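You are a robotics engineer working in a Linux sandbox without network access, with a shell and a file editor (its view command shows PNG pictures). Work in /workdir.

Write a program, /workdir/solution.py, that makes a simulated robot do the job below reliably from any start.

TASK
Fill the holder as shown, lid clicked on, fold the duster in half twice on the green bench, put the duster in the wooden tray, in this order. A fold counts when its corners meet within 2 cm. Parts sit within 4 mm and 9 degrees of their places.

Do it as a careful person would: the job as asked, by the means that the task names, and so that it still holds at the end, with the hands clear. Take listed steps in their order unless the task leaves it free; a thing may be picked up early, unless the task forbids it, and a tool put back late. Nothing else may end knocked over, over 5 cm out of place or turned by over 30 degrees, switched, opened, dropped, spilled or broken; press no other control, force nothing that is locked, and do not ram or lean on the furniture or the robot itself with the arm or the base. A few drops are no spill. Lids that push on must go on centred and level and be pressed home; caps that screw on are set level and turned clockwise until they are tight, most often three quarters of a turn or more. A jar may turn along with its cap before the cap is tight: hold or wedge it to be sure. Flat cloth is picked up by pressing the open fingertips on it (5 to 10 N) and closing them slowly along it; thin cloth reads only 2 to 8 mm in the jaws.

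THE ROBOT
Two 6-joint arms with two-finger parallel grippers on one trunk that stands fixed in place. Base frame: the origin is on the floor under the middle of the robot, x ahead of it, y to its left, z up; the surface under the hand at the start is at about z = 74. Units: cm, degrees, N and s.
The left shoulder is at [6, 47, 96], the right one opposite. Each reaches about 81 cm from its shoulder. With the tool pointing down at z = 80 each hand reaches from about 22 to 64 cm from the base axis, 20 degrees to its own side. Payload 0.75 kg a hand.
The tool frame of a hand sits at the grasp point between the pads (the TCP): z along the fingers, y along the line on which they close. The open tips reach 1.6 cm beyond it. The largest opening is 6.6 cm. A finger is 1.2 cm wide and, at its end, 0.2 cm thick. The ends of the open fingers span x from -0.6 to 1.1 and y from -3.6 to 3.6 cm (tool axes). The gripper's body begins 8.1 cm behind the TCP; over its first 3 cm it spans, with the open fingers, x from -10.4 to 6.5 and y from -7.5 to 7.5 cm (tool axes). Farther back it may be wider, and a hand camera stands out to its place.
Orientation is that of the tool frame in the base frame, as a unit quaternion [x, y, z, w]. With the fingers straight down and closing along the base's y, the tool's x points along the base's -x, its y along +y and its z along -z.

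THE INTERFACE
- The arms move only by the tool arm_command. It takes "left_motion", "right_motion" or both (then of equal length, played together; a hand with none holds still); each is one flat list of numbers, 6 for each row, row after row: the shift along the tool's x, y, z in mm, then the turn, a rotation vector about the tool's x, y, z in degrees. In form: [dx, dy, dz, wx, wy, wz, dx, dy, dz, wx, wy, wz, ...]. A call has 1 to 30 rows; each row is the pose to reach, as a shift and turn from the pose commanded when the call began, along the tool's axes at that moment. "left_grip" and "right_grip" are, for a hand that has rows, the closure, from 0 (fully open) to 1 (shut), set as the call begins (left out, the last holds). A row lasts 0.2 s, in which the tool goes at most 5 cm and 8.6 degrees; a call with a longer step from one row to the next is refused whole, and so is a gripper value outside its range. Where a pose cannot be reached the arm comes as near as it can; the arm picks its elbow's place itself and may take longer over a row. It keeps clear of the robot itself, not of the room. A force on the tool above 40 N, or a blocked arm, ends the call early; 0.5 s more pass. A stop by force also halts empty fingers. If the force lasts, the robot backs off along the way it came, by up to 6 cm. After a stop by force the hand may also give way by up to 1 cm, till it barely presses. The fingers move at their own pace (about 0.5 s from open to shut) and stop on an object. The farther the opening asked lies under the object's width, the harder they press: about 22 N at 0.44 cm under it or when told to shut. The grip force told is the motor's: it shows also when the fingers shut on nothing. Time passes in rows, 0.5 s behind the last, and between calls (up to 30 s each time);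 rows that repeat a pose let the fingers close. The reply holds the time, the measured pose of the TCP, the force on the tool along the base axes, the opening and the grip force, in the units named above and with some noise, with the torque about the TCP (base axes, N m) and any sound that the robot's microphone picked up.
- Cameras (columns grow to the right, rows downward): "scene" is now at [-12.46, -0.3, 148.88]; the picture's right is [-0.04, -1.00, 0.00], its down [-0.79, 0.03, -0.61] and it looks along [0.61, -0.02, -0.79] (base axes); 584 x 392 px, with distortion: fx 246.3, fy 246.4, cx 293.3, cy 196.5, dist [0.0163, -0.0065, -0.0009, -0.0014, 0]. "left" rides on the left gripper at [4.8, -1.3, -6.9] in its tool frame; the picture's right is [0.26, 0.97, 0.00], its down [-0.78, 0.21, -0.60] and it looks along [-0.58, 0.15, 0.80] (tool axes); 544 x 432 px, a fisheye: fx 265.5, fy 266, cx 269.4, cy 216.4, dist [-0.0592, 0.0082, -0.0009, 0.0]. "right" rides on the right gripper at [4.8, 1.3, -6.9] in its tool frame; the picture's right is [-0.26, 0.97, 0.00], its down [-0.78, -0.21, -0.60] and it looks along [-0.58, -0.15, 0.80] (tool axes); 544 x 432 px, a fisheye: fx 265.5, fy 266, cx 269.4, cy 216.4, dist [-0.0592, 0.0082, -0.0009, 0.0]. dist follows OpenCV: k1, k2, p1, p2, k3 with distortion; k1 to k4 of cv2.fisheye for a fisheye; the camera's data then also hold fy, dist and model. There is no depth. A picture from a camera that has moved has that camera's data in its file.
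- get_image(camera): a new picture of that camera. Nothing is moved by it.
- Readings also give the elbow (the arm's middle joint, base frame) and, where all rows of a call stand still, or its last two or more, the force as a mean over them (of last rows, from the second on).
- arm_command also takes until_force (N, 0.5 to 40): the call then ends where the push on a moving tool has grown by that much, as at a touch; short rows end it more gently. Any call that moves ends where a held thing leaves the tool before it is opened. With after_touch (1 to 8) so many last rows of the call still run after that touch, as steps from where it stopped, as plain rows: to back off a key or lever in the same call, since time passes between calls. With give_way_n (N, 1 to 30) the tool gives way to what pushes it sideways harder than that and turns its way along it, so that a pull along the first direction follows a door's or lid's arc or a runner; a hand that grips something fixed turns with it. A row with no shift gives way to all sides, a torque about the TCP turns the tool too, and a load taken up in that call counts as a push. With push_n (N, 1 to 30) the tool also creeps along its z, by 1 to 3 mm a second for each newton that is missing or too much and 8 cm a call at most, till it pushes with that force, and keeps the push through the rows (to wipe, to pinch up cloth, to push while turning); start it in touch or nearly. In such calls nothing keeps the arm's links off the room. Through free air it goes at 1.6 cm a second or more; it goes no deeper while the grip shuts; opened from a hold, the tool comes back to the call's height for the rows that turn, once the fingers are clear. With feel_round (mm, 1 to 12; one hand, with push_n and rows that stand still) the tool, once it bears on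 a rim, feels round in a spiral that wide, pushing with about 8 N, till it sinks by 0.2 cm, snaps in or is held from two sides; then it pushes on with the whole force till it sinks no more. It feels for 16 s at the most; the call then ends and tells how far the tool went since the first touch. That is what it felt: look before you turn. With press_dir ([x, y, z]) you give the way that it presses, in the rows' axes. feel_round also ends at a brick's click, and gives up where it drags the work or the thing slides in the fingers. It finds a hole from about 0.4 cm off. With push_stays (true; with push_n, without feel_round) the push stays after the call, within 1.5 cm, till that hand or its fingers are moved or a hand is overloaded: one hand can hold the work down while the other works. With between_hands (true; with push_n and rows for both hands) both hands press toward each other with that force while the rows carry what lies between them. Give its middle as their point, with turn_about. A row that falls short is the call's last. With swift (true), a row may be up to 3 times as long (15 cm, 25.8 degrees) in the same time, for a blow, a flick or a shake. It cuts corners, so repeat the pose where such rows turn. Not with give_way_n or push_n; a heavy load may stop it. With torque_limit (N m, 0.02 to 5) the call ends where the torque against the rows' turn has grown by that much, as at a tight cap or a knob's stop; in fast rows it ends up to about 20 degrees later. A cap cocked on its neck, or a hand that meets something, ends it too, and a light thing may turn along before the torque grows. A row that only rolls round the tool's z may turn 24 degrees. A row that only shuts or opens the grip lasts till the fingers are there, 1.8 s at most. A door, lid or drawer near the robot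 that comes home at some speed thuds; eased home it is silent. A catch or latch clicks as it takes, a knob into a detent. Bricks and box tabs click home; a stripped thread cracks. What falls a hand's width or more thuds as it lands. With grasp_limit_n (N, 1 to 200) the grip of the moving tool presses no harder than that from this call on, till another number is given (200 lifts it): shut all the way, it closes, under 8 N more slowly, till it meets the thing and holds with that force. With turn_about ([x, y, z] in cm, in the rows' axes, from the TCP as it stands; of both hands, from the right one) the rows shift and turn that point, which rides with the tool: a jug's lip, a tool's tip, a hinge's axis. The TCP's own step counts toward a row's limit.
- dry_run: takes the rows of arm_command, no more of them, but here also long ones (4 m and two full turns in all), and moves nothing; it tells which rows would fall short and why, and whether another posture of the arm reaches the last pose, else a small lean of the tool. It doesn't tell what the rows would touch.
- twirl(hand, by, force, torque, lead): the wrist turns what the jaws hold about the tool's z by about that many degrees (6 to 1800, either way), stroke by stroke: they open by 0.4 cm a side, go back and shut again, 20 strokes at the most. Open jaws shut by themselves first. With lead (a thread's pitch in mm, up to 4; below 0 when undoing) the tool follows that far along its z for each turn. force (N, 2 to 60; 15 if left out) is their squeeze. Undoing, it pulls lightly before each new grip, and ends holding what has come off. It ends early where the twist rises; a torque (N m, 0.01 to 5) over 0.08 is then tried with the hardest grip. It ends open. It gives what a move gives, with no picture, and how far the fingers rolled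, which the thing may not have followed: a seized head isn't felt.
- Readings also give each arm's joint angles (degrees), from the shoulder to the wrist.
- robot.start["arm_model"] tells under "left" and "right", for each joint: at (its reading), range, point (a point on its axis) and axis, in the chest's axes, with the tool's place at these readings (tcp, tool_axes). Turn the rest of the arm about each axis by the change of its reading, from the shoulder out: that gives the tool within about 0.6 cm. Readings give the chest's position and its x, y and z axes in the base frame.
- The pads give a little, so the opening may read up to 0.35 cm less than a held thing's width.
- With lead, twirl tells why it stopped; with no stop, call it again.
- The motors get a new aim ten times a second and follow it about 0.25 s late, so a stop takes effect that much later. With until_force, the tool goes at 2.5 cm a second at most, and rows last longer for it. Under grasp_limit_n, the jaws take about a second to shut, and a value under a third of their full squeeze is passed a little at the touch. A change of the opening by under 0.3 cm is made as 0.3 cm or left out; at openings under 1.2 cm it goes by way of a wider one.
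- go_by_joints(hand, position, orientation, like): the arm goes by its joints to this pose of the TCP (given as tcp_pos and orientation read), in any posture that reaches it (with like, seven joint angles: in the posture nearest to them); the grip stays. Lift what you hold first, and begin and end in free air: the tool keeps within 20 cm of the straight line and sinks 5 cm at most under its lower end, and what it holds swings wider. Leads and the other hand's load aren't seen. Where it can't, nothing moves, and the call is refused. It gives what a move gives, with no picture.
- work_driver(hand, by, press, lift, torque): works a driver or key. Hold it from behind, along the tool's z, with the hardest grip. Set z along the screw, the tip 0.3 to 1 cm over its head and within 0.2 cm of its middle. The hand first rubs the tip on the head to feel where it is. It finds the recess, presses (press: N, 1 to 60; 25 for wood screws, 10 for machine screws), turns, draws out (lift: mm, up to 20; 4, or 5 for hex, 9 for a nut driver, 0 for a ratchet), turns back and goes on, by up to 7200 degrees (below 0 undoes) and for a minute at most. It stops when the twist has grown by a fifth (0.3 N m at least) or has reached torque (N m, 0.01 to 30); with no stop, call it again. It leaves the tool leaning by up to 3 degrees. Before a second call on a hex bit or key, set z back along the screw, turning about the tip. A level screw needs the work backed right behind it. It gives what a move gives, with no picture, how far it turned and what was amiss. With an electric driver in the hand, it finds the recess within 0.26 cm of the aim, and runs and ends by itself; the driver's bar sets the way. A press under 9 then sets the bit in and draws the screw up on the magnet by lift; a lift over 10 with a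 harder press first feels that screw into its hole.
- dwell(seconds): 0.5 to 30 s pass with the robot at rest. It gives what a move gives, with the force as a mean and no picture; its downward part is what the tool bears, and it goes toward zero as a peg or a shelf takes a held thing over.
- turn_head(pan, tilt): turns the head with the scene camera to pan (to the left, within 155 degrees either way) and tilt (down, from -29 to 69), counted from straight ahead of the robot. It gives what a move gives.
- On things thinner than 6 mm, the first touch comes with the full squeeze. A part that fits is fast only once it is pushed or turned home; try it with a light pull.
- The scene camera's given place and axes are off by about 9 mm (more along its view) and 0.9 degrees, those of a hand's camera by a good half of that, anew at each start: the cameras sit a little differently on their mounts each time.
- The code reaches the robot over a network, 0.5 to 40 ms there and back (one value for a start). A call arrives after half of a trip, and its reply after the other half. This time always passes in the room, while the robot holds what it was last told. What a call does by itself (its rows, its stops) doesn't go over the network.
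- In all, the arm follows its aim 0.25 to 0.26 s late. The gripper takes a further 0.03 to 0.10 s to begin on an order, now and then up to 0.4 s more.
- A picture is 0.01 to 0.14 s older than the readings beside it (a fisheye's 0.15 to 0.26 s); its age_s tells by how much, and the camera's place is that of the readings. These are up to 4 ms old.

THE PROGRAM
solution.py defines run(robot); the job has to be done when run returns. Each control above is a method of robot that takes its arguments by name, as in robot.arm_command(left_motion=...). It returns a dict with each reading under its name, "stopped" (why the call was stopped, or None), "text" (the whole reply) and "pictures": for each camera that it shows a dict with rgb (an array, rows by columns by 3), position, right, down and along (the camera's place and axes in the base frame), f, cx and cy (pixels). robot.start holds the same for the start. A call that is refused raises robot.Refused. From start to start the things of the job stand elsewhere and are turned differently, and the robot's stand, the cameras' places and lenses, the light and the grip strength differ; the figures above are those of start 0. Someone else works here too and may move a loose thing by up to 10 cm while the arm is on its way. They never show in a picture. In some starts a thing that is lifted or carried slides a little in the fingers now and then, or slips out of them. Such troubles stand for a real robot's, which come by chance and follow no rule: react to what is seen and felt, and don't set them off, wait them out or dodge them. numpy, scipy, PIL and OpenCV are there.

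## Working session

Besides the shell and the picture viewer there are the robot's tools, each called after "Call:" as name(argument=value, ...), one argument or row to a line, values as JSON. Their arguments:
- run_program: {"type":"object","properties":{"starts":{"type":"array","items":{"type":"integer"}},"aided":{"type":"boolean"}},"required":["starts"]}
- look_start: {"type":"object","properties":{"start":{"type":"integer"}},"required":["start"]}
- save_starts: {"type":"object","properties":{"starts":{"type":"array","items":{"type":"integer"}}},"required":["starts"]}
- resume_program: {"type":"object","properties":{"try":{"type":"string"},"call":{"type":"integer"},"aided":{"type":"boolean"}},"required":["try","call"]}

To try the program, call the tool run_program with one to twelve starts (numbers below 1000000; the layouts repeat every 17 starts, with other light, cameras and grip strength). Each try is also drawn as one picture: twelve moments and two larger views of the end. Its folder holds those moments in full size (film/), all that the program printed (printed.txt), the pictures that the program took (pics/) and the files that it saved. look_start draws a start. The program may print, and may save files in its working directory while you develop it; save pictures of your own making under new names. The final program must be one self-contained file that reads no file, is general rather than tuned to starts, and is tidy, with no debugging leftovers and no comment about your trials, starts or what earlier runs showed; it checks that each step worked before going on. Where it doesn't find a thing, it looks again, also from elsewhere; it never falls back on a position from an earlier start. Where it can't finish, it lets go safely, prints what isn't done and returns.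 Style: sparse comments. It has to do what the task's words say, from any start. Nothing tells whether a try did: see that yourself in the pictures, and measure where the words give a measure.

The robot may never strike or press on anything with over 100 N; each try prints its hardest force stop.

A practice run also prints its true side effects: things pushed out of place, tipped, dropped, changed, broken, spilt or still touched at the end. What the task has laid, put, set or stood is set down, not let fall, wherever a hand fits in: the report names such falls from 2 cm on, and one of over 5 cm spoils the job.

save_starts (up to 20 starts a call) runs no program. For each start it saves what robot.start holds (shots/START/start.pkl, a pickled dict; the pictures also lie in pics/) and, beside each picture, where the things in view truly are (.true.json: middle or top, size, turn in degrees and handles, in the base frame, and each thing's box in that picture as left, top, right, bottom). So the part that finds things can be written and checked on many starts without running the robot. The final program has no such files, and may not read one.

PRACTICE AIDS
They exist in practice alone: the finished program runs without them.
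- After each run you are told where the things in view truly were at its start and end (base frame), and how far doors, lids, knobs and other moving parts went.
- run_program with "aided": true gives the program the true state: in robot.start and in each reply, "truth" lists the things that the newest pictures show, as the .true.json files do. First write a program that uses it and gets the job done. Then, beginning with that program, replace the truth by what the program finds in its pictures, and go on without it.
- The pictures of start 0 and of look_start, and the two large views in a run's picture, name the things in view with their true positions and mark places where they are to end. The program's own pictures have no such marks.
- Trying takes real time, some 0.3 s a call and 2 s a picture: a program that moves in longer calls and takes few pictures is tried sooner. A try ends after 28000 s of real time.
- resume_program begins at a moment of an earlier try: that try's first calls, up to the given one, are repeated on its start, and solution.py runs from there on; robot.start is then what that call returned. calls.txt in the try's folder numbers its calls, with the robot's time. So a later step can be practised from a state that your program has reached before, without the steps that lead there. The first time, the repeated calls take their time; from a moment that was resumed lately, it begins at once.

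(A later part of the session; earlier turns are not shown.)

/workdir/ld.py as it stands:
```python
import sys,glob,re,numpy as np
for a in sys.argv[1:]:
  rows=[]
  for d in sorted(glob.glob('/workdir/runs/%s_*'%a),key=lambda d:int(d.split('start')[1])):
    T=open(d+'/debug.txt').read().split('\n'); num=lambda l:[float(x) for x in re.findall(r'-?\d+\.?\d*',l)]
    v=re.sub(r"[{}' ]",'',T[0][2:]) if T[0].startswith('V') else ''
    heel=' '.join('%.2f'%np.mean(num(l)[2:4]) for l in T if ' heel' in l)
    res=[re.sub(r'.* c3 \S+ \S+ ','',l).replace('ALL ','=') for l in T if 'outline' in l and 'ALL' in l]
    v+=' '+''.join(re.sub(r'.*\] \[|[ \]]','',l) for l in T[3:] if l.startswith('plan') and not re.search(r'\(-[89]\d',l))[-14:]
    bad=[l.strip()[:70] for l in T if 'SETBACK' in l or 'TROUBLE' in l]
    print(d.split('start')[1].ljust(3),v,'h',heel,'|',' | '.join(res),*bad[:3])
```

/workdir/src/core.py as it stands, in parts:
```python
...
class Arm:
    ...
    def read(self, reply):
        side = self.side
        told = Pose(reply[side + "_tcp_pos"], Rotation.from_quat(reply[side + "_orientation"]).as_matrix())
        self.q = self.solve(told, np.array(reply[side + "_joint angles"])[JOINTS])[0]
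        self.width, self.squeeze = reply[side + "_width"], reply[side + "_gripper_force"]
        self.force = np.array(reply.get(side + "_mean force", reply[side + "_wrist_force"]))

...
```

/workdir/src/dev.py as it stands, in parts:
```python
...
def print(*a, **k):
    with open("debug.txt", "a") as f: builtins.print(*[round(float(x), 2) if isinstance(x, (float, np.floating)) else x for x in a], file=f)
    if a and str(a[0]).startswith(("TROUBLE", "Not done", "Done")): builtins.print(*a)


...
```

Call:
run_program(
  starts=[0,2,3,4,8,9,12,13,34,36,38,42],
  aided=true,
)

```text
start 0: the program ran to its end; ended at 237 s after 131 calls; force stops 0; side effects: none; picture: runs/146_start0/film.png
truly, at the start (base frame, cm): polish tin middle [42.6, 28.0, 76.1], turned -127.0 degrees; lemon oil bottle middle [49.0, 45.1, 78.7], turned 162.0 degrees; round wax brush middle [49.6, 22.2, 79.6], turned -173.0 degrees; pale filler stick middle [43.6, 42.2, 77.1], turned 76.0 degrees; dark filler stick middle [29.1, 27.3, 77.1], turned -91.0 degrees; red lid middle [39.0, 18.1, 74.6], turned 103.0 degrees; duster middle [49.1, -3.8, 74.0], its own corners [[31.6, 14.1, 74.1], [31.5, -20.2, 74.1], [65.7, -21.0, 74.1], [65.8, 13.4, 74.1]], 100% lying open; green bench top [65.0, -3.0, 74.0], turned -90.0 degrees; wooden tray top [45.5, -36.4, 74.5], turned -105.0 degrees; wooden tray middle [45.5, -36.4, 75.5], turned -105.0 degrees; leaflet middle [80.7, 25.6, 87.3], turned -107.0 degrees
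truly, at the end (base frame, cm): polish tin middle [42.6, 28.0, 76.1], turned -127.0 degrees; lemon oil bottle middle [49.0, 45.1, 78.7], turned 162.0 degrees; pale filler stick middle [43.6, 42.2, 77.1], turned 76.0 degrees; dark filler stick middle [29.1, 27.3, 77.1], turned -91.0 degrees; red lid middle [39.0, 18.1, 74.6], turned 103.0 degrees; duster middle [45.0, -35.2, 75.5], its own corners [[48.5, -36.9, 74.8], [55.8, -29.7, 74.7], [55.7, -26.8, 77.0], [48.1, -25.6, 74.6]], 30% lying open; wooden tray top [45.5, -36.4, 74.5], turned -105.0 degrees; wooden tray middle [45.5, -36.4, 75.5], turned -105.0 degrees

start 2: the program ran to its end; ended at 257 s after 132 calls; force stops 0; side effects: none; picture: runs/146_start2/film.png
truly, at the start (base frame, cm): polish tin middle [53.2, 21.0, 76.1], turned 99.0 degrees; lemon oil bottle middle [38.3, 22.6, 78.7], turned 89.0 degrees; round wax brush middle [40.6, 45.1, 79.6], turned -74.0 degrees; pale filler stick middle [47.9, 21.5, 77.1], turned 169.0 degrees; dark filler stick middle [48.9, 38.5, 77.1], turned 12.0 degrees; red lid middle [37.9, 31.0, 74.6], turned 60.0 degrees; duster middle [56.7, -9.5, 74.0], its own corners [[38.9, 8.1, 74.1], [39.5, -26.3, 74.1], [73.6, -26.3, 74.1], [73.1, 8.0, 74.1]], 100% lying open; green bench top [70.0, -8.0, 74.0], turned -90.0 degrees; wooden tray top [47.2, -46.2, 74.5], turned -80.0 degrees
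truly, at the end (base frame, cm): lemon oil bottle middle [38.3, 22.6, 78.7], turned 89.0 degrees; round wax brush middle [40.6, 45.1, 79.6], turned -74.0 degrees; pale filler stick middle [47.9, 21.5, 77.1], turned 169.0 degrees; dark filler stick middle [48.9, 38.5, 77.1], turned 12.0 degrees; red lid middle [37.9, 31.0, 74.6], turned 60.0 degrees; duster middle [46.7, -46.0, 74.8], its own corners [[53.2, -36.1, 74.6], [52.2, -36.1, 74.8], [52.0, -36.1, 74.8], [52.1, -36.1, 74.7]], 27% lying open; wooden tray middle [47.3, -46.2, 75.5], turned -80.0 degrees

start 3: the program ran to its end; ended at 202 s after 108 calls; force stops 0; side effects: none; picture: runs/146_start3/film.png
truly, at the start (base frame, cm): polish tin middle [36.4, 29.0, 76.1], turned -5.0 degrees; lemon oil bottle middle [26.7, 48.6, 78.7], turned 24.0 degrees; round wax brush middle [24.7, 40.5, 79.6], turned -137.0 degrees; pale filler stick middle [30.2, 33.5, 77.1], turned -83.0 degrees; dark filler stick middle [39.6, 57.8, 77.1], turned -53.0 degrees; red lid middle [27.3, 26.4, 74.6], turned 106.0 degrees; duster middle [39.9, 1.3, 74.0], its own corners [[20.8, 17.4, 74.1], [24.1, -16.8, 74.1], [58.1, -14.1, 74.1], [54.8, 20.0, 74.1]], 100% lying open; green bench top [60.0, 2.0, 74.0], turned -90.0 degrees; wooden tray middle [47.4, -35.8, 75.5], turned -75.0 degrees
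truly, at the end (base frame, cm): polish tin middle [36.4, 29.0, 76.1], turned -5.0 degrees; red lid middle [27.3, 26.4, 74.6], turned 106.0 degrees; duster middle [45.5, -36.4, 74.8], its own corners [[50.9, -25.9, 74.6], [49.4, -25.8, 74.9], [49.2, -25.7, 74.8], [49.2, -25.7, 74.7]], 27% lying open; green bench top [60.0, 2.0, 74.0], turned -90.0 degrees; wooden tray top [47.4, -35.8, 74.5], turned -75.0 degrees; wooden tray middle [47.4, -35.8, 75.5], turned -75.0 degrees

start 4: the program ran to its end; ended at 210 s after 109 calls; force stops 0; side effects: none; picture: runs/146_start4/film.png
truly, at the start (base frame, cm): polish tin middle [45.1, 20.2, 76.1], turned 174.0 degrees; lemon oil bottle middle [28.2, 36.7, 78.7], turned 114.0 degrees; round wax brush middle [55.0, 48.4, 79.6], turned 48.0 degrees; pale filler stick middle [42.3, 38.7, 77.1], turned -110.0 degrees; dark filler stick middle [47.3, 27.7, 77.1], turned 65.0 degrees; red lid middle [36.2, 23.6, 74.6], turned 104.0 degrees; duster middle [43.7, -6.0, 74.0], its own corners [[26.7, 12.4, 74.1], [25.7, -22.0, 74.1], [59.9, -23.5, 74.1], [60.7, 10.7, 74.1]], 100% lying open; green bench top [65.0, -3.0, 74.0], turned -90.0 degrees; wooden tray top [55.1, -39.1, 74.5], turned -94.0 degrees
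truly, at the end (base frame, cm): polish tin middle [45.1, 20.2, 76.1], turned 174.0 degrees; round wax brush middle [55.0, 48.4, 79.6], turned 48.0 degrees; pale filler stick middle [42.3, 38.7, 77.1], turned -110.0 degrees; dark filler stick middle [47.3, 27.7, 77.1], turned 65.0 degrees; red lid middle [36.2, 23.6, 74.6], turned 104.0 degrees; duster middle [54.0, -39.0, 74.9], its own corners [[61.8, -30.6, 74.6], [61.8, -31.9, 74.9], [61.6, -30.2, 74.7], [61.4, -30.2, 74.6]], 26% lying open; green bench top [65.0, -3.0, 74.0], turned -90.0 degrees; wooden tray top [55.1, -39.1, 74.5], turned -94.0 degrees; wooden tray middle [55.1, -39.1, 75.5], turned -94.0 degrees

start 8: the program ran to its end; ended at 192 s after 98 calls; force stops 0; side effects: none; picture: runs/146_start8/film.png
truly, at the start (base frame, cm): polish tin middle [40.7, 20.7, 76.1], turned -104.0 degrees; lemon oil bottle middle [41.3, 39.5, 78.7], turned -97.0 degrees; round wax brush middle [49.6, 29.5, 79.6], turned 103.0 degrees; pale filler stick middle [37.8, 32.3, 77.1], turned 117.0 degrees; dark filler stick middle [56.9, 46.0, 77.1], turned -82.0 degrees; red lid middle [29.5, 40.2, 74.6], turned 76.0 degrees; duster middle [47.6, -4.9, 74.0], its own corners [[30.5, 13.4, 74.1], [29.7, -20.9, 74.1], [63.8, -22.4, 74.1], [64.6, 11.8, 74.1]], 100% lying open; green bench top [65.0, -3.0, 74.0], turned -90.0 degrees; wooden tray top [55.9, -43.3, 74.5], turned -63.0 degrees
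truly, at the end (base frame, cm): polish tin middle [40.7, 20.7, 76.1], turned -104.0 degrees; lemon oil bottle middle [41.3, 39.5, 78.7], turned -97.0 degrees; round wax brush middle [49.6, 29.5, 79.6], turned 103.0 degrees; pale filler stick middle [37.8, 32.3, 77.1], turned 117.0 degrees; dark filler stick middle [56.9, 46.0, 77.1], turned -82.0 degrees; duster middle [55.0, -44.4, 74.9], its own corners [[56.5, -34.7, 74.6], [59.6, -33.2, 74.7], [59.3, -32.5, 74.6], [56.6, -34.0, 74.7]], 29% lying open; green bench top [65.0, -3.0, 74.0], turned -90.0 degrees; wooden tray middle [55.9, -43.3, 75.5], turned -63.0 degrees

start 9: the program ran to its end; ended at 194 s after 99 calls; force stops 0; side effects: none; picture: runs/146_start9/film.png
truly, at the start (base frame, cm): polish tin middle [40.1, 29.4, 76.1], turned 36.0 degrees; lemon oil bottle middle [41.5, 17.8, 78.7], turned 180.0 degrees; round wax brush middle [41.0, 39.8, 79.6], turned -85.0 degrees; pale filler stick middle [32.5, 30.5, 77.1], turned -55.0 degrees; dark filler stick middle [47.7, 43.1, 77.1], turned 42.0 degrees; red lid middle [41.7, 47.8, 74.6], turned 80.0 degrees; duster middle [44.3, -3.4, 74.0], its own corners [[25.5, 13.2, 74.1], [28.0, -21.1, 74.1], [62.2, -19.3, 74.1], [59.7, 15.0, 74.1]], 100% lying open; green bench top [65.0, -3.0, 74.0], turned -90.0 degrees; wooden tray top [55.9, -44.2, 74.5], turned -75.0 degrees
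truly, at the end (base frame, cm): polish tin middle [40.1, 29.4, 76.1], turned 36.0 degrees; lemon oil bottle middle [41.5, 17.8, 78.7], turned 180.0 degrees; round wax brush middle [41.0, 39.8, 79.6], turned -85.0 degrees; pale filler stick middle [32.5, 30.5, 77.1], turned -55.0 degrees; dark filler stick middle [47.7, 43.1, 77.1], turned 42.0 degrees; red lid middle [41.7, 47.8, 74.6], turned 80.0 degrees; duster middle [53.8, -43.2, 75.0], its own corners [[58.1, -32.4, 74.6], [57.3, -33.2, 74.9], [57.5, -32.2, 74.8], [57.4, -32.4, 74.7]], 26% lying open; wooden tray middle [55.9, -44.2, 75.5], turned -75.0 degrees

start 12: the program ran to its end; ended at 199 s after 105 calls; force stops 0; side effects: none; picture: runs/146_start12/film.png
truly, at the start (base frame, cm): polish tin middle [27.4, 36.7, 76.1], turned -134.0 degrees; lemon oil bottle middle [26.7, 26.8, 78.7], turned 75.0 degrees; round wax brush middle [38.6, 44.1, 79.6], turned 120.0 degrees; pale filler stick middle [32.4, 51.0, 77.1], turned -79.0 degrees; dark filler stick middle [37.2, 35.7, 77.1], turned 15.0 degrees; red lid middle [31.7, 19.6, 74.6], turned 16.0 degrees; duster middle [40.2, -0.9, 74.0], its own corners [[23.2, 17.5, 74.1], [22.2, -16.9, 74.1], [56.4, -18.5, 74.1], [57.2, 15.8, 74.1]], 100% lying open; green bench top [60.0, -3.0, 74.0], turned -90.0 degrees; wooden tray top [51.3, -44.4, 74.5], turned -96.0 degrees
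truly, at the end (base frame, cm): lemon oil bottle middle [26.7, 26.8, 78.7], turned 75.0 degrees; round wax brush middle [38.6, 44.1, 79.6], turned 120.0 degrees; dark filler stick middle [37.2, 35.7, 77.1], turned 15.0 degrees; red lid middle [31.7, 19.6, 74.6], turned 16.0 degrees; duster middle [50.7, -43.9, 74.8], its own corners [[60.2, -36.4, 74.6], [58.7, -35.8, 74.9], [58.1, -35.8, 74.8], [58.7, -35.9, 74.7]], 27% lying open; green bench top [60.0, -3.0, 74.0], turned -90.0 degrees; wooden tray top [51.3, -44.4, 74.5], turned -96.0 degrees; wooden tray middle [51.3, -44.4, 75.5], turned -96.0 degrees

start 13: the program ran to its end; ended at 195 s after 102 calls; force stops 0; side effects: none; picture: runs/146_start13/film.png
truly, at the start (base frame, cm): polish tin middle [45.0, 33.1, 76.1], turned -153.0 degrees; lemon oil bottle middle [44.9, 61.3, 78.7], turned 135.0 degrees; round wax brush middle [48.6, 40.9, 79.6], turned -35.0 degrees; pale filler stick middle [49.1, 54.9, 77.1], turned -142.0 degrees; dark filler stick middle [36.3, 27.8, 77.1], turned -67.0 degrees; red lid middle [33.7, 49.2, 74.6], turned 39.0 degrees; duster middle [43.5, 4.9, 74.0], its own corners [[26.9, 23.7, 74.1], [25.1, -10.6, 74.1], [59.2, -13.1, 74.1], [61.0, 21.2, 74.1]], 100% lying open; green bench top [65.0, 7.0, 74.0], turned -90.0 degrees; wooden tray top [48.6, -33.5, 74.5], turned -78.0 degrees; wooden tray middle [48.6, -33.5, 75.5], turned -78.0 degrees
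truly, at the end (base frame, cm): polish tin middle [45.0, 33.1, 76.1], turned -153.0 degrees; lemon oil bottle middle [44.9, 61.3, 78.7], turned 135.0 degrees; round wax brush middle [48.6, 40.9, 79.6], turned -35.0 degrees; pale filler stick middle [49.1, 54.9, 77.1], turned -142.0 degrees; dark filler stick middle [36.3, 27.8, 77.1], turned -67.0 degrees; red lid middle [33.7, 49.2, 74.6], turned 39.0 degrees; duster middle [48.1, -32.7, 75.0], its own corners [[53.5, -22.8, 74.6], [52.9, -22.9, 74.9], [54.1, -22.6, 74.7], [53.6, -22.6, 74.7]], 26% lying open; green bench top [65.0, 7.0, 74.0], turned -90.0 degrees; wooden tray top [48.6, -33.5, 74.5], turned -78.0 degrees; wooden tray middle [48.6, -33.5, 75.5], turned -78.0 degrees

start 34: the program ran to its end; ended at 192 s after 103 calls; force stops 0; side effects: none; picture: runs/146_start34/film.png
truly, at the start (base frame, cm): polish tin middle [42.6, 28.0, 76.1], turned -127.0 degrees; lemon oil bottle middle [49.0, 45.1, 78.7], turned 162.0 degrees; round wax brush middle [49.6, 22.2, 79.6], turned -173.0 degrees; pale filler stick middle [43.6, 42.2, 77.1], turned 76.0 degrees; dark filler stick middle [29.1, 27.3, 77.1], turned -91.0 degrees; red lid middle [39.0, 18.1, 74.6], turned 103.0 degrees; duster middle [49.1, -3.8, 74.0], its own corners [[31.6, 14.1, 74.1], [31.5, -20.2, 74.1], [65.7, -21.0, 74.1], [65.8, 13.4, 74.1]], 100% lying open; green bench top [65.0, -3.0, 74.0], turned -90.0 degrees; wooden tray top [45.5, -36.4, 74.5], turned -105.0 degrees; leaflet middle [80.7, 25.6, 87.3], turned -107.0 degrees
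truly, at the end (base frame, cm): polish tin middle [42.6, 28.0, 76.1], turned -127.0 degrees; lemon oil bottle middle [49.0, 45.1, 78.7], turned 162.0 degrees; pale filler stick middle [43.6, 42.2, 77.1], turned 76.0 degrees; dark filler stick middle [29.1, 27.3, 77.1], turned -91.0 degrees; red lid middle [39.0, 18.1, 74.6], turned 103.0 degrees; duster middle [46.4, -36.8, 75.1], its own corners [[57.1, -32.1, 74.6], [56.0, -33.0, 74.9], [57.0, -32.3, 74.7], [56.8, -32.0, 74.7]], 25% lying open; green bench top [65.0, -3.0, 74.0], turned -90.0 degrees; wooden tray top [45.5, -36.4, 74.5], turned -105.0 degrees; wooden tray middle [45.5, -36.4, 75.5], turned -105.0 degrees

start 36: the program ran to its end; ended at 247 s after 126 calls; force stops 0; side effects: none; picture: runs/146_start36/film.png
truly, at the start (base frame, cm): polish tin middle [53.2, 21.0, 76.1], turned 99.0 degrees; lemon oil bottle middle [38.3, 22.6, 78.7], turned 89.0 degrees; round wax brush middle [40.6, 45.1, 79.6], turned -74.0 degrees; pale filler stick middle [47.9, 21.5, 77.1], turned 169.0 degrees; dark filler stick middle [48.9, 38.5, 77.1], turned 12.0 degrees; red lid middle [37.9, 31.0, 74.6], turned 60.0 degrees; duster middle [56.7, -9.5, 74.0], its own corners [[38.9, 8.1, 74.1], [39.5, -26.3, 74.1], [73.6, -26.3, 74.1], [73.1, 8.0, 74.1]], 100% lying open; green bench top [70.0, -8.0, 74.0], turned -90.0 degrees; wooden tray top [47.2, -46.2, 74.5], turned -80.0 degrees; wooden tray middle [47.2, -46.2, 75.5], turned -80.0 degrees
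truly, at the end (base frame, cm): lemon oil bottle middle [38.3, 22.6, 78.7], turned 89.0 degrees; round wax brush middle [40.6, 45.1, 79.6], turned -74.0 degrees; pale filler stick middle [47.9, 21.5, 77.1], turned 169.0 degrees; dark filler stick middle [48.9, 38.5, 77.1], turned 12.0 degrees; red lid middle [37.9, 31.0, 74.6], turned 60.0 degrees; duster middle [47.3, -45.8, 75.1], its own corners [[52.5, -36.1, 74.6], [52.2, -36.1, 74.9], [53.8, -36.0, 74.7], [53.0, -35.9, 74.7]], 26% lying open; wooden tray middle [47.2, -46.2, 75.5], turned -80.0 degrees

start 38: the program ran to its end; ended at 202 s after 107 calls; force stops 0; side effects: none; picture: runs/146_start38/film.png
truly, at the start (base frame, cm): polish tin middle [45.1, 20.2, 76.1], turned 174.0 degrees; lemon oil bottle middle [28.3, 36.7, 78.7], turned 114.0 degrees; round wax brush middle [55.0, 48.4, 79.6], turned 48.0 degrees; pale filler stick middle [42.3, 38.7, 77.1], turned -110.0 degrees; dark filler stick middle [47.3, 27.7, 77.1], turned 65.0 degrees; red lid middle [36.2, 23.6, 74.6], turned 104.0 degrees; duster middle [43.7, -6.0, 74.0], its own corners [[26.7, 12.4, 74.1], [25.7, -22.0, 74.1], [59.9, -23.6, 74.1], [60.7, 10.7, 74.1]], 100% lying open; green bench top [65.0, -3.0, 74.0], turned -90.0 degrees; wooden tray top [55.1, -39.1, 74.5], turned -94.0 degrees
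truly, at the end (base frame, cm): pale filler stick middle [42.3, 38.7, 77.1], turned -110.0 degrees; red lid middle [36.2, 23.6, 74.6], turned 104.0 degrees; duster middle [54.6, -38.2, 74.9], its own corners [[63.7, -30.9, 74.6], [61.5, -30.0, 74.9], [63.1, -30.7, 74.7], [63.6, -30.7, 74.7]], 25% lying open; green bench top [65.0, -3.0, 74.0], turned -90.0 degrees; wooden tray top [55.1, -39.1, 74.5], turned -94.0 degrees; wooden tray middle [55.1, -39.1, 75.5], turned -94.0 degrees

start 42: the program ran to its end; ended at 205 s after 107 calls; force stops 0; side effects: none; picture: runs/146_start42/film.png
truly, at the start (base frame, cm): polish tin middle [40.7, 20.7, 76.1], turned -104.0 degrees; lemon oil bottle middle [41.3, 39.5, 78.7], turned -97.0 degrees; round wax brush middle [49.6, 29.5, 79.6], turned 103.0 degrees; pale filler stick middle [37.8, 32.3, 77.1], turned 117.0 degrees; dark filler stick middle [56.9, 46.0, 77.1], turned -82.0 degrees; red lid middle [29.5, 40.2, 74.6], turned 76.0 degrees; duster middle [47.6, -4.9, 74.0], its own corners [[30.5, 13.4, 74.1], [29.7, -20.9, 74.1], [63.8, -22.4, 74.1], [64.6, 11.9, 74.1]], 100% lying open; green bench top [65.0, -3.0, 74.0], turned -90.0 degrees; wooden tray top [55.9, -43.3, 74.5], turned -63.0 degrees
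truly, at the end (base frame, cm): duster middle [54.9, -43.5, 75.0], its own corners [[55.9, -32.8, 74.6], [55.2, -33.1, 74.9], [56.9, -32.0, 74.8], [56.8, -32.1, 74.7]], 26% lying open; wooden tray middle [55.9, -43.3, 75.5], turned -63.0 degrees
```

```bash
cd /workdir && python ld.py 146; python t90.py 146; cat runs/146_start0/debug.txt
```

```text
0    (-1,20),(-1,0) h 0.30 | x 6.1 0 0.1 y -1.9 6.5 7.6 =11.2 | x 11.2 3.1 0.2 y 1.8 8.2 7.7 z 0.2 0.1 2.4 =12.6
2    (1,20),(1,0) h 0.50 | x 0.5 0.3 -0.2 y 1.3 0.5 0.1 =1.4 | x 0.3 0 0 y 1.1 0.1 -0.1 =1.2
3    (0,15),(0,0) h 0.65 0.55 | x 0.6 -0.1 -0.8 y 1.4 0.6 0.6 =1.6 | x 0.9 0.2 0 y 1.5 0.1 0 =1.7
4    (1,15),(1,-6) h 0.45 | x 0.3 1.3 -0.2 y 0.2 0.9 0.5 =1.6 | x 0.4 1.7 0 y 0.4 0.3 0.2 =1.8
8    (1,15),(1,0) h 0.45 | x 0.6 0.5 -0.1 y -1.3 1.9 2.5 =3.9 | x 0.6 0.8 0 y -0.4 3.0 3.1 =3.6
9    (2,15),(2,0) h 0.45 | x 0.2 -0.1 -0.1 y 0.3 -0.3 0.6 =0.9 | x 0.3 0.7 -0.1 y 0.6 -0.4 0.2 =1.2
12   (1,15),(1,0) h 0.50 | x 0.6 0 -0.7 y 1.4 1.2 0 =1.9 | x 0.5 -0.1 -0.1 y 1.5 0 -0.6 =2.2
13   (0,20),(0,0) h 0.55 | x 0.1 -0.5 0 y -0.5 -0.4 1.0 =1.5 | x 0.2 0.1 0.1 y -0.2 -0.8 0.5 =1.3
34   (0,15),(0,0) h 0.70 0.35 | x 0.1 -0.2 -0.3 y 0.2 0 0.8 =0.9 | x 0 1.2 0.2 y 0.3 -0.4 0.3 =1.5
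36   (1,15),(1,0) h 0.55 | x 0.1 -0.6 0.1 y -0.7 -0.4 1.4 =2.1 | x 0.1 0 0.3 y -0.5 -0.8 0.7 =1.6 SETBACK the duster has slipped from a hand
38   (1,15),(1,0) h 0.60 | x 0 -0.8 -0.2 y -0.9 -1.3 0.5 =1.9 | x 0.2 -0.6 0 y 0.1 -2.1 -0.5 =2.4
42   (2,15),(2,0) h 0.65 0.25 | x -0.2 -0.7 0 y -2.1 -0.6 1.2 =3.3 | x 0 -0.2 0 y -1.1 -1.9 0.1 =2.0
146_0   f1 -0.4  0.1 |  0.6  0.5 band 1.6 heel 0.30/1 pin  0.5  0.6  0.8  0.7 L 30.2 w 0.21 0.36 | H 4.7 -0.5 -0.1 y -2.8 6.0 7.1 z 1.9 -0.3 -0.3  | 6.1 0 0.1 y -1.9 6.5 7.6 ALL 11.2
146_2   f1 -0.2 -0.1 |  0.8  0.7 band 1.7 heel 0.50/1 pin  0.0  0.1  1.1  0.5 L 29.9 w 0.22 0.20 | H 0.3 -2.5 -2.1 y 0.4 -0.7 -0.8 z 0.2 0.8 0  | 0.5 0.3 -0.2 y 1.3 0.5 0.1 ALL 1.4
146_3   f1 -0.4 -0.3 |  0.8  0.8 band 1.5 heel 0.55/2 pin -0.1  0.1  0.8  0.5 L 30.2 w 0.22 0.20 | H 0 -2.3 -2.0 y 0.6 -0.8 -0.7 z 0 0.6 -0.2  | 0.6 -0.1 -0.8 y 1.4 0.6 0.6 ALL 1.6
146_4   f1 -0.2  0.1 |  0.8  0.7 band 1.8 heel 0.45/1 pin  0.0  0.1  0.6  1.1 L 30.0 w 0.49 0.54 | H 0.7 -0.8 -0.6 y 0 -1.2 -1.2 z 0.1 1.4 -0.4  | 0.3 1.3 -0.2 y 0.2 0.9 0.5 ALL 1.6
146_8   f1 -0.2 -0.1 |  1.0  0.6 band 1.4 heel 0.45/1 pin  0.7 -0.1  0.6  0.5 L 30.2 w 0.82 0.17 | H 0.5 -2.5 -2.4 y -0.9 0.1 1.7 z 1.3 0.3 0  | 0.6 0.5 -0.1 y -1.3 1.9 2.5 ALL 3.9
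146_9   f1 -0.3 -0.3 |  0.9  0.8 band 1.5 heel 0.45/1 pin  0.0  0.2  0.7  0.7 L 30.0 w 0.24 0.35 | H 0 -3.2 -2.4 y 0.2 -1.9 -1.0  | 0.2 -0.1 -0.1 y 0.3 -0.3 0.6 ALL 0.9
146_12  f1 -0.5 -0.4 |  0.7  0.6 band 1.4 heel 0.50/1 pin -0.5 -0.1  0.7  0.4 L 30.0 w 0.38 0.16 | H 0.4 -2.0 -1.2 y 0.8 0.2 -0.6 z 0 0.6 -0.2  | 0.6 0 -0.7 y 1.4 1.2 0 ALL 1.9
146_13  f1 -0.1  0.0 |  0.9  0.9 band 1.7 heel 0.55/1 pin  0.7  0.3  1.0  0.7 L 30.1 w 0.59 0.73 | H 0.4 -4.3 -3.1 y -0.4 -1.9 -0.4  | 0.1 -0.5 0 y -0.5 -0.4 1.0 ALL 1.5
146_34  f1 -0.4  0.1 |  0.7  0.7 band 1.6 heel 0.35/2 pin -0.1  0.8  0.5  0.3 L 30.2 w 0.27 0.18 | H 0.5 -2.1 -1.7 y 0.1 -1.8 -0.7  | 0.1 -0.2 -0.3 y 0.2 0 0.8 ALL 0.9
146_36  f1 -0.2 -0.1 |  0.9  0.5 band 1.5 heel 0.55/1 pin  0.5  0.6  0.9 -0.1 L 30.1 w 0.23 0.20 | H 0.7 -1.4 -0.4 y -2.0 -2.3 -0.4  | 0.1 -0.6 0.1 y -0.7 -0.4 1.4 ALL 2.1
146_38  f1 -0.4  0.1 |  0.8  0.6 band 1.6 heel 0.60/1 pin  0.2  0.1  0.9  0.8 L 30.2 w 0.18 0.18 | H 0.2 -3.4 -2.8 y -0.2 -2.2 -0.5  | 0 -0.8 -0.2 y -0.9 -1.3 0.5 ALL 1.9
146_42  f1 -0.3 -0.3 |  0.9  0.9 band 1.4 heel 0.25/2 pin  0.8  0.0  0.9  0.6 L 30.1 w 0.23 0.21 | H 0.3 -1.4 -0.1 y -2.4 -2.1 0.1  | -0.2 -0.7 0 y -2.1 -0.6 1.2 ALL 3.3
  tray 1.0
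4 outline area 1168 ext 33.8 33.5 c3 65.8 13.4 c0 -34.2 0.7 c1-2 -34.2 0.8 c2 -0.1 -34.4
plan [0. 0. 0.] [28.6  -1.75 74.  ] [(-91, 0), (89, 0)]
  rim [48.59 13.3  74.3 ] ends 2 0.58
  rim [ 48.48 -20.84  74.03] ends 2 0.05
   bear 0 [ 0.09  0.03 -0.06] tilt 0.02 F [ 0.84 -0.21  5.53]
   bear 0 [-0.04 -0.06  0.21] tilt 0.06 F [1.05 0.54 4.88]
22 pinched c3 63.5 13.5 c0 -29.7 0.6 c1-2 -30.1 0.6 c2 0.3 -34.4 w 0.21 0.18
26 hanging c3 21.4 15.4 c0 -0.1 0.6 c1-2 -0.4 0.5 c2 0.3 -34.3 w 0.21 0.18
  tray 1.0
38 outline area 616 ext 16.9 34.3 c3 28.8 15.8 c0 -0.4 0.6 c1-2 0.1 0.5 c2 -0.7 -34.3
plan [0. 0. 0.] [29.8 -8.  74. ] [(-1, 20), (-1, 0)]
  rim [26.9  -1.23 74.2 ] ends 2 0.48
  rim [44.49 -1.33 73.97] ends 2 -0.05
  band [0.2  0.05] [1.41 1.74]
  band [0.18 0.04] [1.43 1.75]
   bear 2 [0.04 0.02 0.19] tilt -0.09 F [-1.    1.78  9.09]
  heel [-1.14 -1.46] [0.3 0.3] 0.29
   bear 0 [-0.06 -0.08  0.32] tilt 0.01 F [-1.29 -1.27  5.44]
65 pinched c3 27.9 13.6 c0 -0.1 0.7 c1-2 0.3 0.7 c2 -0.6 -29.9 w 0.21 0.0
  AGAIN ['right'] 0.21 0.0
   bear 0 [-0.1  -0.14  0.1 ] tilt 0.03 F [-0.05  0.01 10.14]
76 pinched c3 29.6 13.7 c0 0.1 0.6 c1-2 0.5 0.7 c2 -2.7 -30.2 w 0.21 0.08
   #77 'stopped in row 4 (right hand): the held thing left the tool 
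  lifted 0.36 [ 0.03  0.17 -1.18]
  AGAIN ['right'] 0.21 0.0
   bear 1 [ 0.33 -0.    0.13] tilt 0.12 F [ 0.31  0.44 11.36]
86 pinched c3 31.3 13.3 c0 0.5 0.8 c1-2 0.6 0.7 c2 -3.5 -30.2 w 0.21 0.36
  lifted 0.07 [ 0.02  0.12 -1.29]
91 hanging c3 22.1 -5.2 x 4.7 -0.5 -0.1 y -2.8 6.0 7.1 z 1.9 -0.3 -0.3 ALL 11.2 w 0.21 0.23
  tray 1.0
103 outline area 365 ext 19.8 16.6 c3 29.7 -4.5 x 6.1 0 0.1 y -1.9 6.5 7.6 ALL 11.2
inside 34.89 [-8.06 29.37] 2.4
tow [36.94 -6.75 74.  ] 9.38 [(79, 18)] 28.0
120 gripped c3 29.5 -4.5 x 6.7 -0.6 -0.5 y -1.8 6.6 7.7 ALL 11.9 w 3.33 0.21
123 towed c3 48.1 -25.6 x 11.3 3.2 0.4 y 1.6 8.1 7.7 z 0.1 0.1 2.4 ALL 12.8
  tray 1.0
130 outline area 299 ext 15.6 16.5 c3 48.1 -25.6 x 11.2 3.1 0.2 y 1.8 8.2 7.7 z 0.2 0.1 2.4 ALL 12.6
inside 11.05 [-2.66  2.49] 11.02
time 394.18
```

View /workdir/runs/146_start0/film.png

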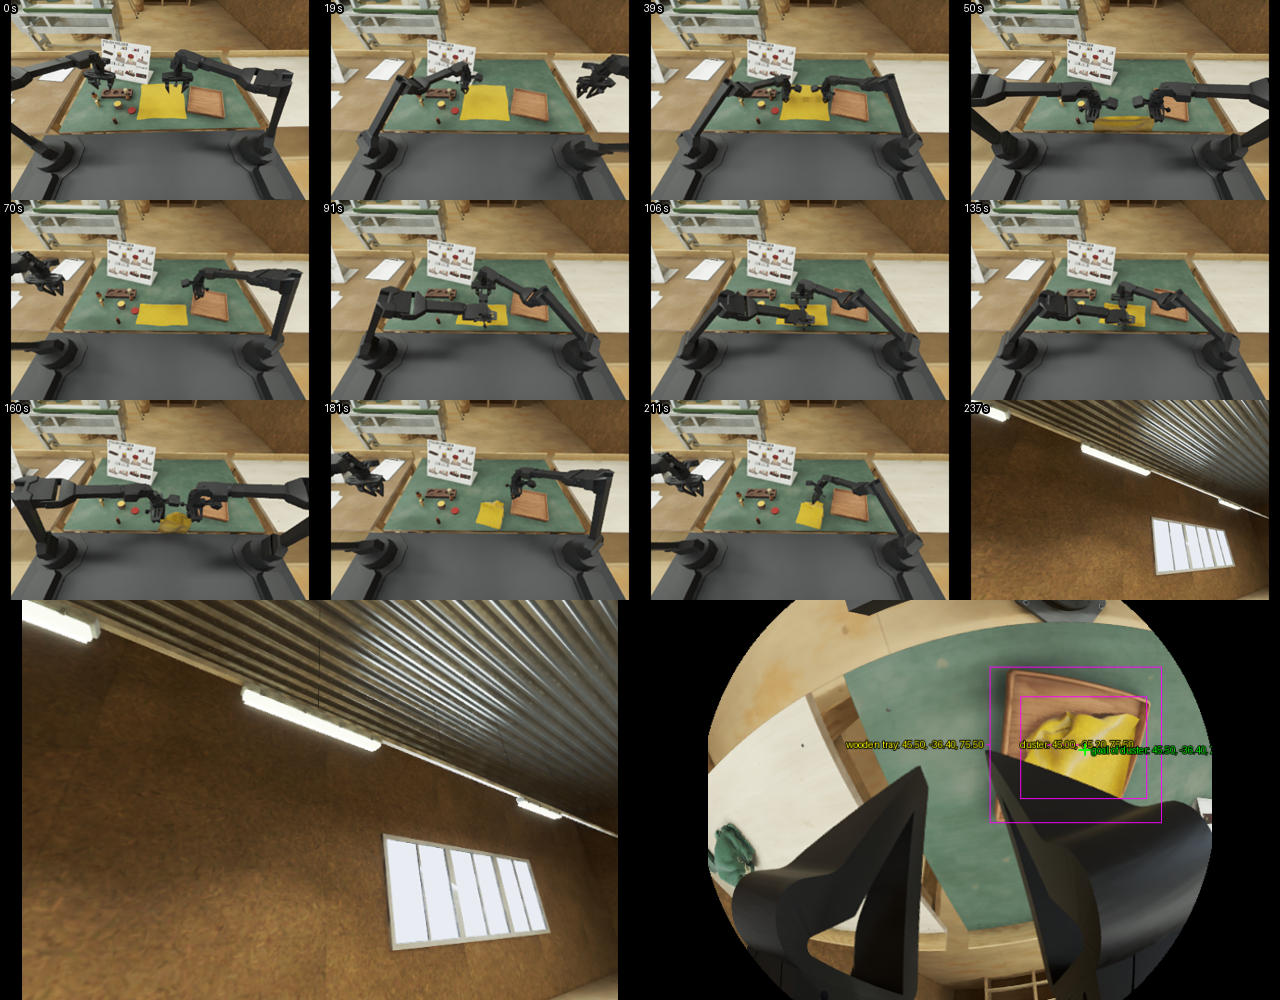

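```bash
cd /workdir && cat > t91.py <<'E'
import sys,glob,re,numpy as np
num=lambda l:[float(x) for x in re.findall(r'-?\d+\.?\d*',l)]
def rows(batches):
  out=[]
  for a in batches:
   for d in sorted(glob.glob('/workdir/runs/%s_*'%a),key=lambda d:int(d.split('start')[1])):
    try: T=open(d+'/debug.txt').read().split('\n')
    except: continue
    f1=[l for l in T if 'outline' in l and 'c1-2' in l and abs(num(l.split('c0')[1])[0])<8]
    band=[l for l in T if ' band' in l]; hang=[l for l in T if 'hanging' in l and 'ALL' in l]; res=[l for l in T if 'outline' in l and 'ALL' in l]
    pin=[i for i,l in enumerate(T) if 'pinched' in l and 'c1-2' in l and abs(num(l.split('c0')[1])[0])<8]
    heel=[l for l in T if ' heel' in l]
    if not(f1 and band and hang and res and heel and pin): continue
    f=num(f1[-1].split('c0')[1].replace('c1-2','').replace('c2','')); p=num(T[pin[-1]].split('c0')[1].replace('c1-2','').replace('c2',''))
    h=num(hang[-1].split(' x ')[1]); r=num(res[0].split(' x ')[1]); e=num(res[-1].split(' x ')[1])
    bears=[num(l) for l in T[:pin[0]] if 'bear' in l]
    out.append(dict(name=d.split('/')[-1].replace('_start','_'),batch=int(a),again=len(pin)-1,f0x=f[0],f0y=f[1],f1x=f[2],f1y=f[3],band=np.mean(num(band[-1])[2:]),heel=np.mean(num(heel[-1])[2:4]),low=np.mean(num(heel[-1])[:2]),nh=len(heel),
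      p0x=p[0],p0y=p[1],p1x=p[2],p1y=p[3],L=-p[5],wl=p[6],wr=p[7],Fl=bears[-2][-1],Fr=bears[-1][-1],dxr=bears[-1][1],dyr=bears[-1][2],dzr=bears[-1][3],dyl=bears[-2][2],dzl=bears[-2][3],tr=bears[-1][4],tl=bears[-2][4],
      hu=(h[3]+h[4]-h[5])/2, ht=(h[4]+h[5]-h[3])/2, u=(r[3]+r[4]-r[5])/2,t=(r[4]+r[5]-r[3])/2,w=(r[3]-r[4]+r[5])/2,all=r[-1],end=e[-1] if len(res)>1 else np.nan, r=r[:6], e=e[:6] if len(res)>1 else None, V=T[0] if T[0].startswith('V') else ''))
  return out
if __name__=='__main__':
  R=rows(sys.argv[1:])
  for b in sorted({r['batch'] for r in R}):
    X=[r for r in R if r['batch']==b and not r['again']]
    print(b,len(X),'again',sum(r['again']>0 for r in R if r['batch']==b),'u',' '.join('%.1f'%v for v in sorted(r['u'] for r in X)),'| t',' '.join('%.1f'%v for v in sorted(r['t'] for r in X)),'| pass',sum(r['all']<=2 for r in X))
  X=[r for r in R if not r['again'] and r['all']<5]
  keys=[k for k in X[0] if k not in('name','V','r','e','end','again')]
  for y in('u','t','w'):
    print(y,'mean %.2f sd %.2f'%(np.mean([r[y] for r in X]),np.std([r[y] for r in X])),len(X),' '.join('%s %.2f'%(k,np.corrcoef([r[k] for r in X],[r[y] for r in X])[0,1]) for k in keys if k!=y))
E
python t91.py 129 130 131 132 133 134 135 136 137 138 139 140 141 145 146; grep -c AGAIN runs/1[34]*/debug.txt | grep -v ':0'
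```

```text
129 7 again 0 u -1.9 0.1 0.3 0.3 0.5 0.9 1.0 | t -0.8 -0.7 -0.5 -0.3 -0.2 0.6 1.4 | pass 4
130 12 again 0 u -1.6 -1.5 -0.7 -0.4 -0.4 -0.3 0.5 0.9 1.0 1.1 1.3 1.7 | t -1.9 -1.2 -1.2 -0.3 0.2 0.3 0.3 0.8 1.1 1.8 1.8 2.4 | pass 3
131 7 again 2 u -5.5 -0.6 0.8 0.8 0.9 1.2 2.4 | t -0.4 -0.2 0.0 0.4 1.2 1.5 5.5 | pass 2
139 12 again 0 u -0.9 -0.2 0.1 0.2 0.2 0.3 0.3 0.6 0.6 0.6 0.8 0.8 | t -1.3 -1.1 -0.5 -0.4 -0.2 -0.1 -0.1 -0.0 0.2 1.7 1.8 1.9 | pass 7
140 4 again 0 u 0.0 0.2 0.8 0.8 | t -1.7 -0.8 0.1 3.9 | pass 2
141 12 again 0 u -1.7 -1.3 0.0 0.1 0.2 0.3 0.4 0.5 0.8 0.9 1.0 1.0 | t -1.1 -0.4 -0.4 -0.1 -0.0 0.0 0.3 0.6 0.9 0.9 1.0 2.6 | pass 8
145 8 again 0 u -0.6 0.1 0.2 0.2 0.3 0.4 0.7 0.8 | t -3.3 -1.1 -0.9 -0.8 -0.8 -0.2 0.5 0.7 | pass 5
146 11 again 1 u -2.0 -1.4 -1.2 -1.0 -0.9 -0.3 -0.3 0.3 0.7 0.8 1.3 | t -0.4 -0.1 -0.1 0.0 0.0 0.3 0.6 0.6 0.8 1.4 2.9 | pass 8
u mean 0.20 sd 0.86 72 batch -0.17 f0x -0.06 f0y 0.21 f1x -0.30 f1y 0.22 band 0.15 heel 0.26 low 0.03 nh -0.06 p0x -0.61 p0y 0.13 p1x -0.31 p1y -0.03 L 0.09 wl 0.24 wr -0.24 Fl -0.18 Fr 0.03 dxr 0.20 dyr 0.06 dzr 0.30 dyl 0.05 dzl 0.02 tr 0.04 tl 0.08 hu 0.93 ht -0.13 t -0.26 w -0.01 all -0.20
t mean 0.19 sd 1.16 72 batch -0.04 f0x 0.21 f0y 0.17 f1x -0.01 f1y 0.23 band 0.24 heel -0.01 low -0.28 nh -0.10 p0x 0.42 p0y -0.00 p1x -0.17 p1y 0.21 L 0.08 wl 0.09 wr 0.11 Fl 0.06 Fr -0.08 dxr -0.12 dyr -0.17 dzr 0.01 dyl -0.13 dzl 0.09 tr -0.05 tl -0.19 hu -0.24 ht 0.84 u -0.26 w -0.38 all 0.29
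w mean 0.52 sd 0.42 72 batch -0.24 f0x -0.12 f0y -0.28 f1x 0.19 f1y -0.31 band -0.18 heel -0.20 low 0.10 nh 0.11 p0x -0.14 p0y 0.02 p1x 0.39 p1y -0.23 L -0.13 wl -0.01 wr 0.23 Fl -0.12 Fr -0.12 dxr 0.02 dyr 0.10 dzr 0.19 dyl 0.05 dzl 0.12 tr -0.01 tl 0.16 hu 0.01 ht -0.39 u -0.01 t -0.38 all -0.17
runs/131_start0/debug.txt:2
runs/131_start3/debug.txt:1
runs/131_start9/debug.txt:1
runs/138_start9/debug.txt:3
runs/145_start9/debug.txt:2
runs/146_start0/debug.txt:2
```

```bash
cd /workdir && ls -lt src/*.py | head -40 | awk '{print $8,$9}'; for f in y1 y2 y3 y4 y5 y6; do echo "## $f"; cat src/$f.py; done; grep -il "unfold" src/*.py
```

```text
13:51 src/t_.py
13:51 src/fold.py
13:51 src/fold_145.py
13:38 src/y6.py
13:31 src/x_.py
13:31 src/x16.py
13:17 src/x15.py
13:02 src/vision.py
13:02 src/fold_140.py
12:57 src/y5.py
12:33 src/y4.py
12:22 src/x14.py
12:16 src/x13.py
12:11 src/x12.py
11:52 src/y3.py
11:37 src/fill.py
11:37 src/cloth.py
11:37 src/fill_129.py
11:37 src/fold_129.py
11:37 src/cloth_129.py
10:54 src/main.py
10:54 src/core.py
10:48 src/t_res.py
10:41 src/cell.py
10:08 src/cell_126.py
10:08 src/fill_126.py
10:08 src/vision_126.py
09:55 src/t_drop.py
09:50 src/fill_119.py
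09:45 src/x11.py
09:25 src/fold_121.py
08:57 src/cloth_118.py
08:57 src/fold_118.py
08:38 src/t_fast.py
08:28 src/dev.py
08:28 src/x10.py
08:18 src/x5.py
07:59 src/x9.py
07:47 src/x8.py
07:29 src/y2.py
## y1

_fold = Folder.fold
def fold(self, edges, landing, hands, layered):
    if not layered: return _fold(self, edges, landing, hands, layered)
    crease, hands = self.pinch(edges, hands, layered)
    up, down = self.stations(crease, landing)
    self.carry(hands, up[1:])
    for i, (tl, tr) in enumerate(V['cycles']):
        SNAP(self, "hanging", ())
        tilts = np.outer([0.3, 0.7, 1, 1, 1], (tl, tr))
        if i == 0:
            for k in range(5):
                self.carry(hands, down[k:k + 1], tilts[k:k + 1]); SNAP(self, "hanging %d" % k, ("scene",) if k < 4 else ("left", "right"))
        else:
            self.carry(hands, down, tilts)
        SNAP(self, "laid %d %d" % (tl, tr), ())
        if i < len(V['cycles']) - 1:
            self.carry(hands, down[-2::-1] + up[-1:], np.r_[tilts[-2::-1], [[0, 0]]])
    self.rig.grip(self.arms, 3.3)
    self.carry(hands, [down[-1] @ Pose((1, 0, 4))])
Folder.fold = fold
## y2

_pinch = Folder.pinch
def pinch(self, edges, hands, layered):
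    if not layered or not V.get('mode'): return _pinch(self, edges, hands, layered)
    rig, L, R = self.rig, self.left, self.right
    self.hover({arm: tool @ LOOKOUT for arm, tool in hands.items()})
    inward = unit(edges[1].mean(0) - edges[0].mean(0))
    views = [self.cell.look(arm) for arm in self.arms]
    rims = [self.find_rim(*row) for row in zip(views, edges, (inward, -inward), (2.0, 6.5))]
    rim = rims[0] @ Pose(V['ls'] * LEFT)
    lower, upper = layer_edges(views[0], rim, (-PINCH / 2, PINCH / 2)); print('  band', lower, upper - lower)
    heel = self.aim_at_layers(views[0], rim, hands[L])
    depth = rim.inverse()(heel(HEEL))[0]
    at = lambda d: heel.shifted((d - depth) * rim.R[:, 0])
    tools = {L: at(upper.mean() + V['deep']), R: fingertips(rims[1]((V['far'], -V['rs'], 0)), hands[R].R)}
    rig.grip(L, V['wide'])
    rig.go(L, heel.shifted(8 * UP))
    rig.together({arm: [tool @ Pose(-2.5 * UP)] for arm, tool in tools.items()})
    if V['mode'] == 'seed':
        seed = at(lower.mean() + 0.5)
        self.bear(L, seed, 6.0)
        rig.grip(L, V['wide'] - V['take'])
        SNAP(self, "seeded", ("left",))
        rig.go(L, seed.shifted(1.2 * UP))
        rig.grip(L, V['wide2'])
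        rig.go(L, tools[L].shifted(1.2 * UP))
        self.bear(L, tools[L], 7.0); self.bear(R, tools[R], 7.0)
        SNAP(self, "set", ("left",))
        rig.grip(self.arms, 0, grasp_limit_n=30)
    if V['mode'] == 'far':
        self.bear(R, tools[R], 7.0)
        rig.grip(R, 0, grasp_limit_n=30)
        rig.go(R, tools[R].shifted(V['rise'] * UP), step=0.7)
        SNAP(self, "seeded", ("left",))
        self.bear(L, tools[L], 7.0)
        SNAP(self, "set", ("left",))
        rig.grip(L, 0, grasp_limit_n=30)
    SNAP(self, "pinched", ("left",))
    crease = crease_between(*(tool(FINGERTIP) for tool in tools.values()))
    hands = {arm: crease.inverse() @ tool for arm, tool in tools.items()}
    self.carry(hands, [crease.shifted(3 * UP)]); SNAP(self, "lifted", ("left",))
    return crease, hands
Folder.pinch = pinch
## y3

_fold = Folder.fold
def fold(self, edges, landing, hands, layered):
    if not layered: return _fold(self, edges, landing, hands, layered)
    crease, hands = self.pinch(edges, hands, layered)
    up, down = self.stations(crease, landing)
    self.carry(hands, up[1:])
    SNAP(self, "hanging", ("left", "right", "scene"))
    base = np.outer([0.3, 0.7, 1, 1, 1], (25, 15)) if self.has_gap() else np.linspace((45, 45), (25, 15), len(down))
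    fade = (1, 1, 0.6, 0.25, 0)
    for i, c in enumerate(V['cycles']):
        H = {a: hands[a].shifted(s * c.get('spread', 0) / 2 * LEFT) for a, s in zip(self.arms, (1, -1))}
        D = [d @ Pose((0, c.get('side', 0) * k, 0), turn([0, 0, c.get('yaw', 0) * k]) @ turn([c.get('roll', 0) * min(1, k + 0.3), 0, 0])) for d, k in zip(down, fade)]
        try:
            if c.get('shake'):
                self.carry(H, up[-1:])
                m = {}
                for a in self.arms:
                    v = np.array(c['shake']) @ a.pose.R * 10
                    m[a.side + '_motion'] = [float(x) for x in [*v, 0, 0, 0, *-v, 0, 0, 0] * 5 + [0] * 18]
                self.rig.call('arm_command', **m)
            self.carry(H, D[:1], base[:1]); self.carry(H, D[1:], base[1:])
            SNAP(self, "laid %s" % str(c).replace(' ', '').replace("'", ''), ("left",) if i else ("left", "right"))
        except NoWay as e: print('NOWAY', c)
        if i < len(V['cycles']) - 1:
            self.carry(hands, down[-2::-1] + up[-1:], np.r_[base[-2::-1], [[0, 0]]])
    self.rig.grip(self.arms, 3.3)
    self.carry(hands, [down[-1] @ Pose((1, 0, 4))])
    self.withdraw(); self.survey()
    c = self.outline.corners
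    for arm, pose in ((self.left, fingertips(c[0] + (0.5, 0, 3), downward(-60, 35))), (self.left, fingertips(c[0] + (1, 0, 6), downward(-45, 0)))):
        try:
            self.rig.grip(arm, OPEN); self.cell.travel(arm, pose, floor=82); SNAP(self, 'view', (arm.side,))
        except Trouble as e: print('noview', e)
    raise Trouble('end')
Folder.fold = fold
## y4

def reachy(f, frame, hands, want):
    for angle in sorted(np.arange(-50, 51, 2.5), key=lambda a: abs(a - want)):
        poses = {a: frame @ Pose(R=turn([0, angle, 0])) @ t for a, t in hands.items()}
        if all(a.spans([p]) and a.posture(p) is not None for a, p in poses.items()): return poses, angle
    raise Trouble('no reach %s' % (frame.p))

old_fold = Folder.fold
def fold(self, edges, landing, hands, layered):
    if not layered or not V.get('way'): return old_fold(self, edges, landing, hands, layered)
    crease, hands = self.pinch(edges, hands, layered)
    y0 = crease.p[1]; y1 = V.get('y1', 9)
    up = [(y0 + (y1 - y0) * 0.3, 9, -10), (y0 + (y1 - y0) * 0.7, 15, -25), (y1, 17.2, -35)]
    down = [(y1 - d, z, t) for d, z, t in V['way']]
    for i, (y, z, tilt) in enumerate(up + down):
        poses, angle = reachy(self, crease @ Pose((y - y0, 0, z)), hands, tilt)
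        self.rig.together({a: [p] for a, p in poses.items()}, step=1.5)
        if i in (2, 5, len(up + down) - 1):
            self.cell.look(); C = np.array(self.cell.robot.truth['duster']['own_corners'])[[0, 3, 2, 1]]
            print('   at', round(y, 1), z, angle, 'x', C[:, 0] - self.left.pose(FINGERTIP)[0], 'y', C[:, 1] - self.left.pose(FINGERTIP)[1], 'z', C[:, 2] - 74)
    self.rig.grip(self.arms, 3.3)
    self.rig.together({a: [a.pose.shifted((0, -1, 4))] for a in self.arms})
Folder.fold = fold
W1 = [(0, 15.9, -35), (6, 14.7, -35), (10, 13.5, -30), (14, 11.3, -25), (18, 7.9, -20), (22, 4, -15)]
## y5

old_pinch = Folder.pinch
def pinch(self, edges, hands, layered):
    crease, hands = old_pinch(self, edges, hands, layered)
    if not layered:
        hands = {arm: hands[arm].shifted(s * V.get('spread', 0) / 2 * LEFT) for arm, s in zip(self.arms, (1, -1))}
    return crease, hands
Folder.pinch = pinch
## y6

def gather(f):
    cell, rig = f.cell, f.rig; L, R = f.arms
    C = np.array(cell.robot.truth['duster']['own_corners'])
    yaw = -45; d = turn([0, 0, yaw]) @ AHEAD
    M = (C.max(0) + C.min(0)) / 2; M[2] = BENCH
    Rt = downward(yaw, 0); w = V.get('w', 6.4)
    goal = fingertips(M + d * V.get('D', 2.2), Rt)
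    start = goal.shifted(-V.get('run', 0) * d)
    rig.grip(L, w)
    cell.travel(L, start.shifted(6 * UP), floor=82)
    f.bear(L, start, 3.0)
    SNAP(f, 'g-down', ('left',))
    if V.get('run', 0):
        rig.together({L: [L.pose.shifted(V['run'] * d - 0.15 * UP)]}, step=0.4, pressing=True)
        SNAP(f, 'g-run', ('left',))
    rig.grip(L, 0, grasp_limit_n=30)
    SNAP(f, 'gripped', ('left',))
    a = L.pose; s = np.array([-2, 4, 0.]); h = V.get('h', 6)
    rig.go(L, a.shifted(0.3 * s + h * UP), step=1.0)
    SNAP(f, 'g-up', ('left',))
    rig.go(L, a.shifted(0.8 * s + 0.5 * h * UP), a.shifted(s + 0.3 * UP), step=1.0)
    SNAP(f, 'g-laid', ('left',))
    rig.grip(L, 4.5)
    rig.go(L, L.pose.shifted(-2 * d + 0.5 * UP), L.pose.shifted(-2 * d + 6 * UP), step=1.0)
    SNAP(f, 'g-after', ('left',))
    cell.park(L); f.survey()
Folder.stow = gather
```

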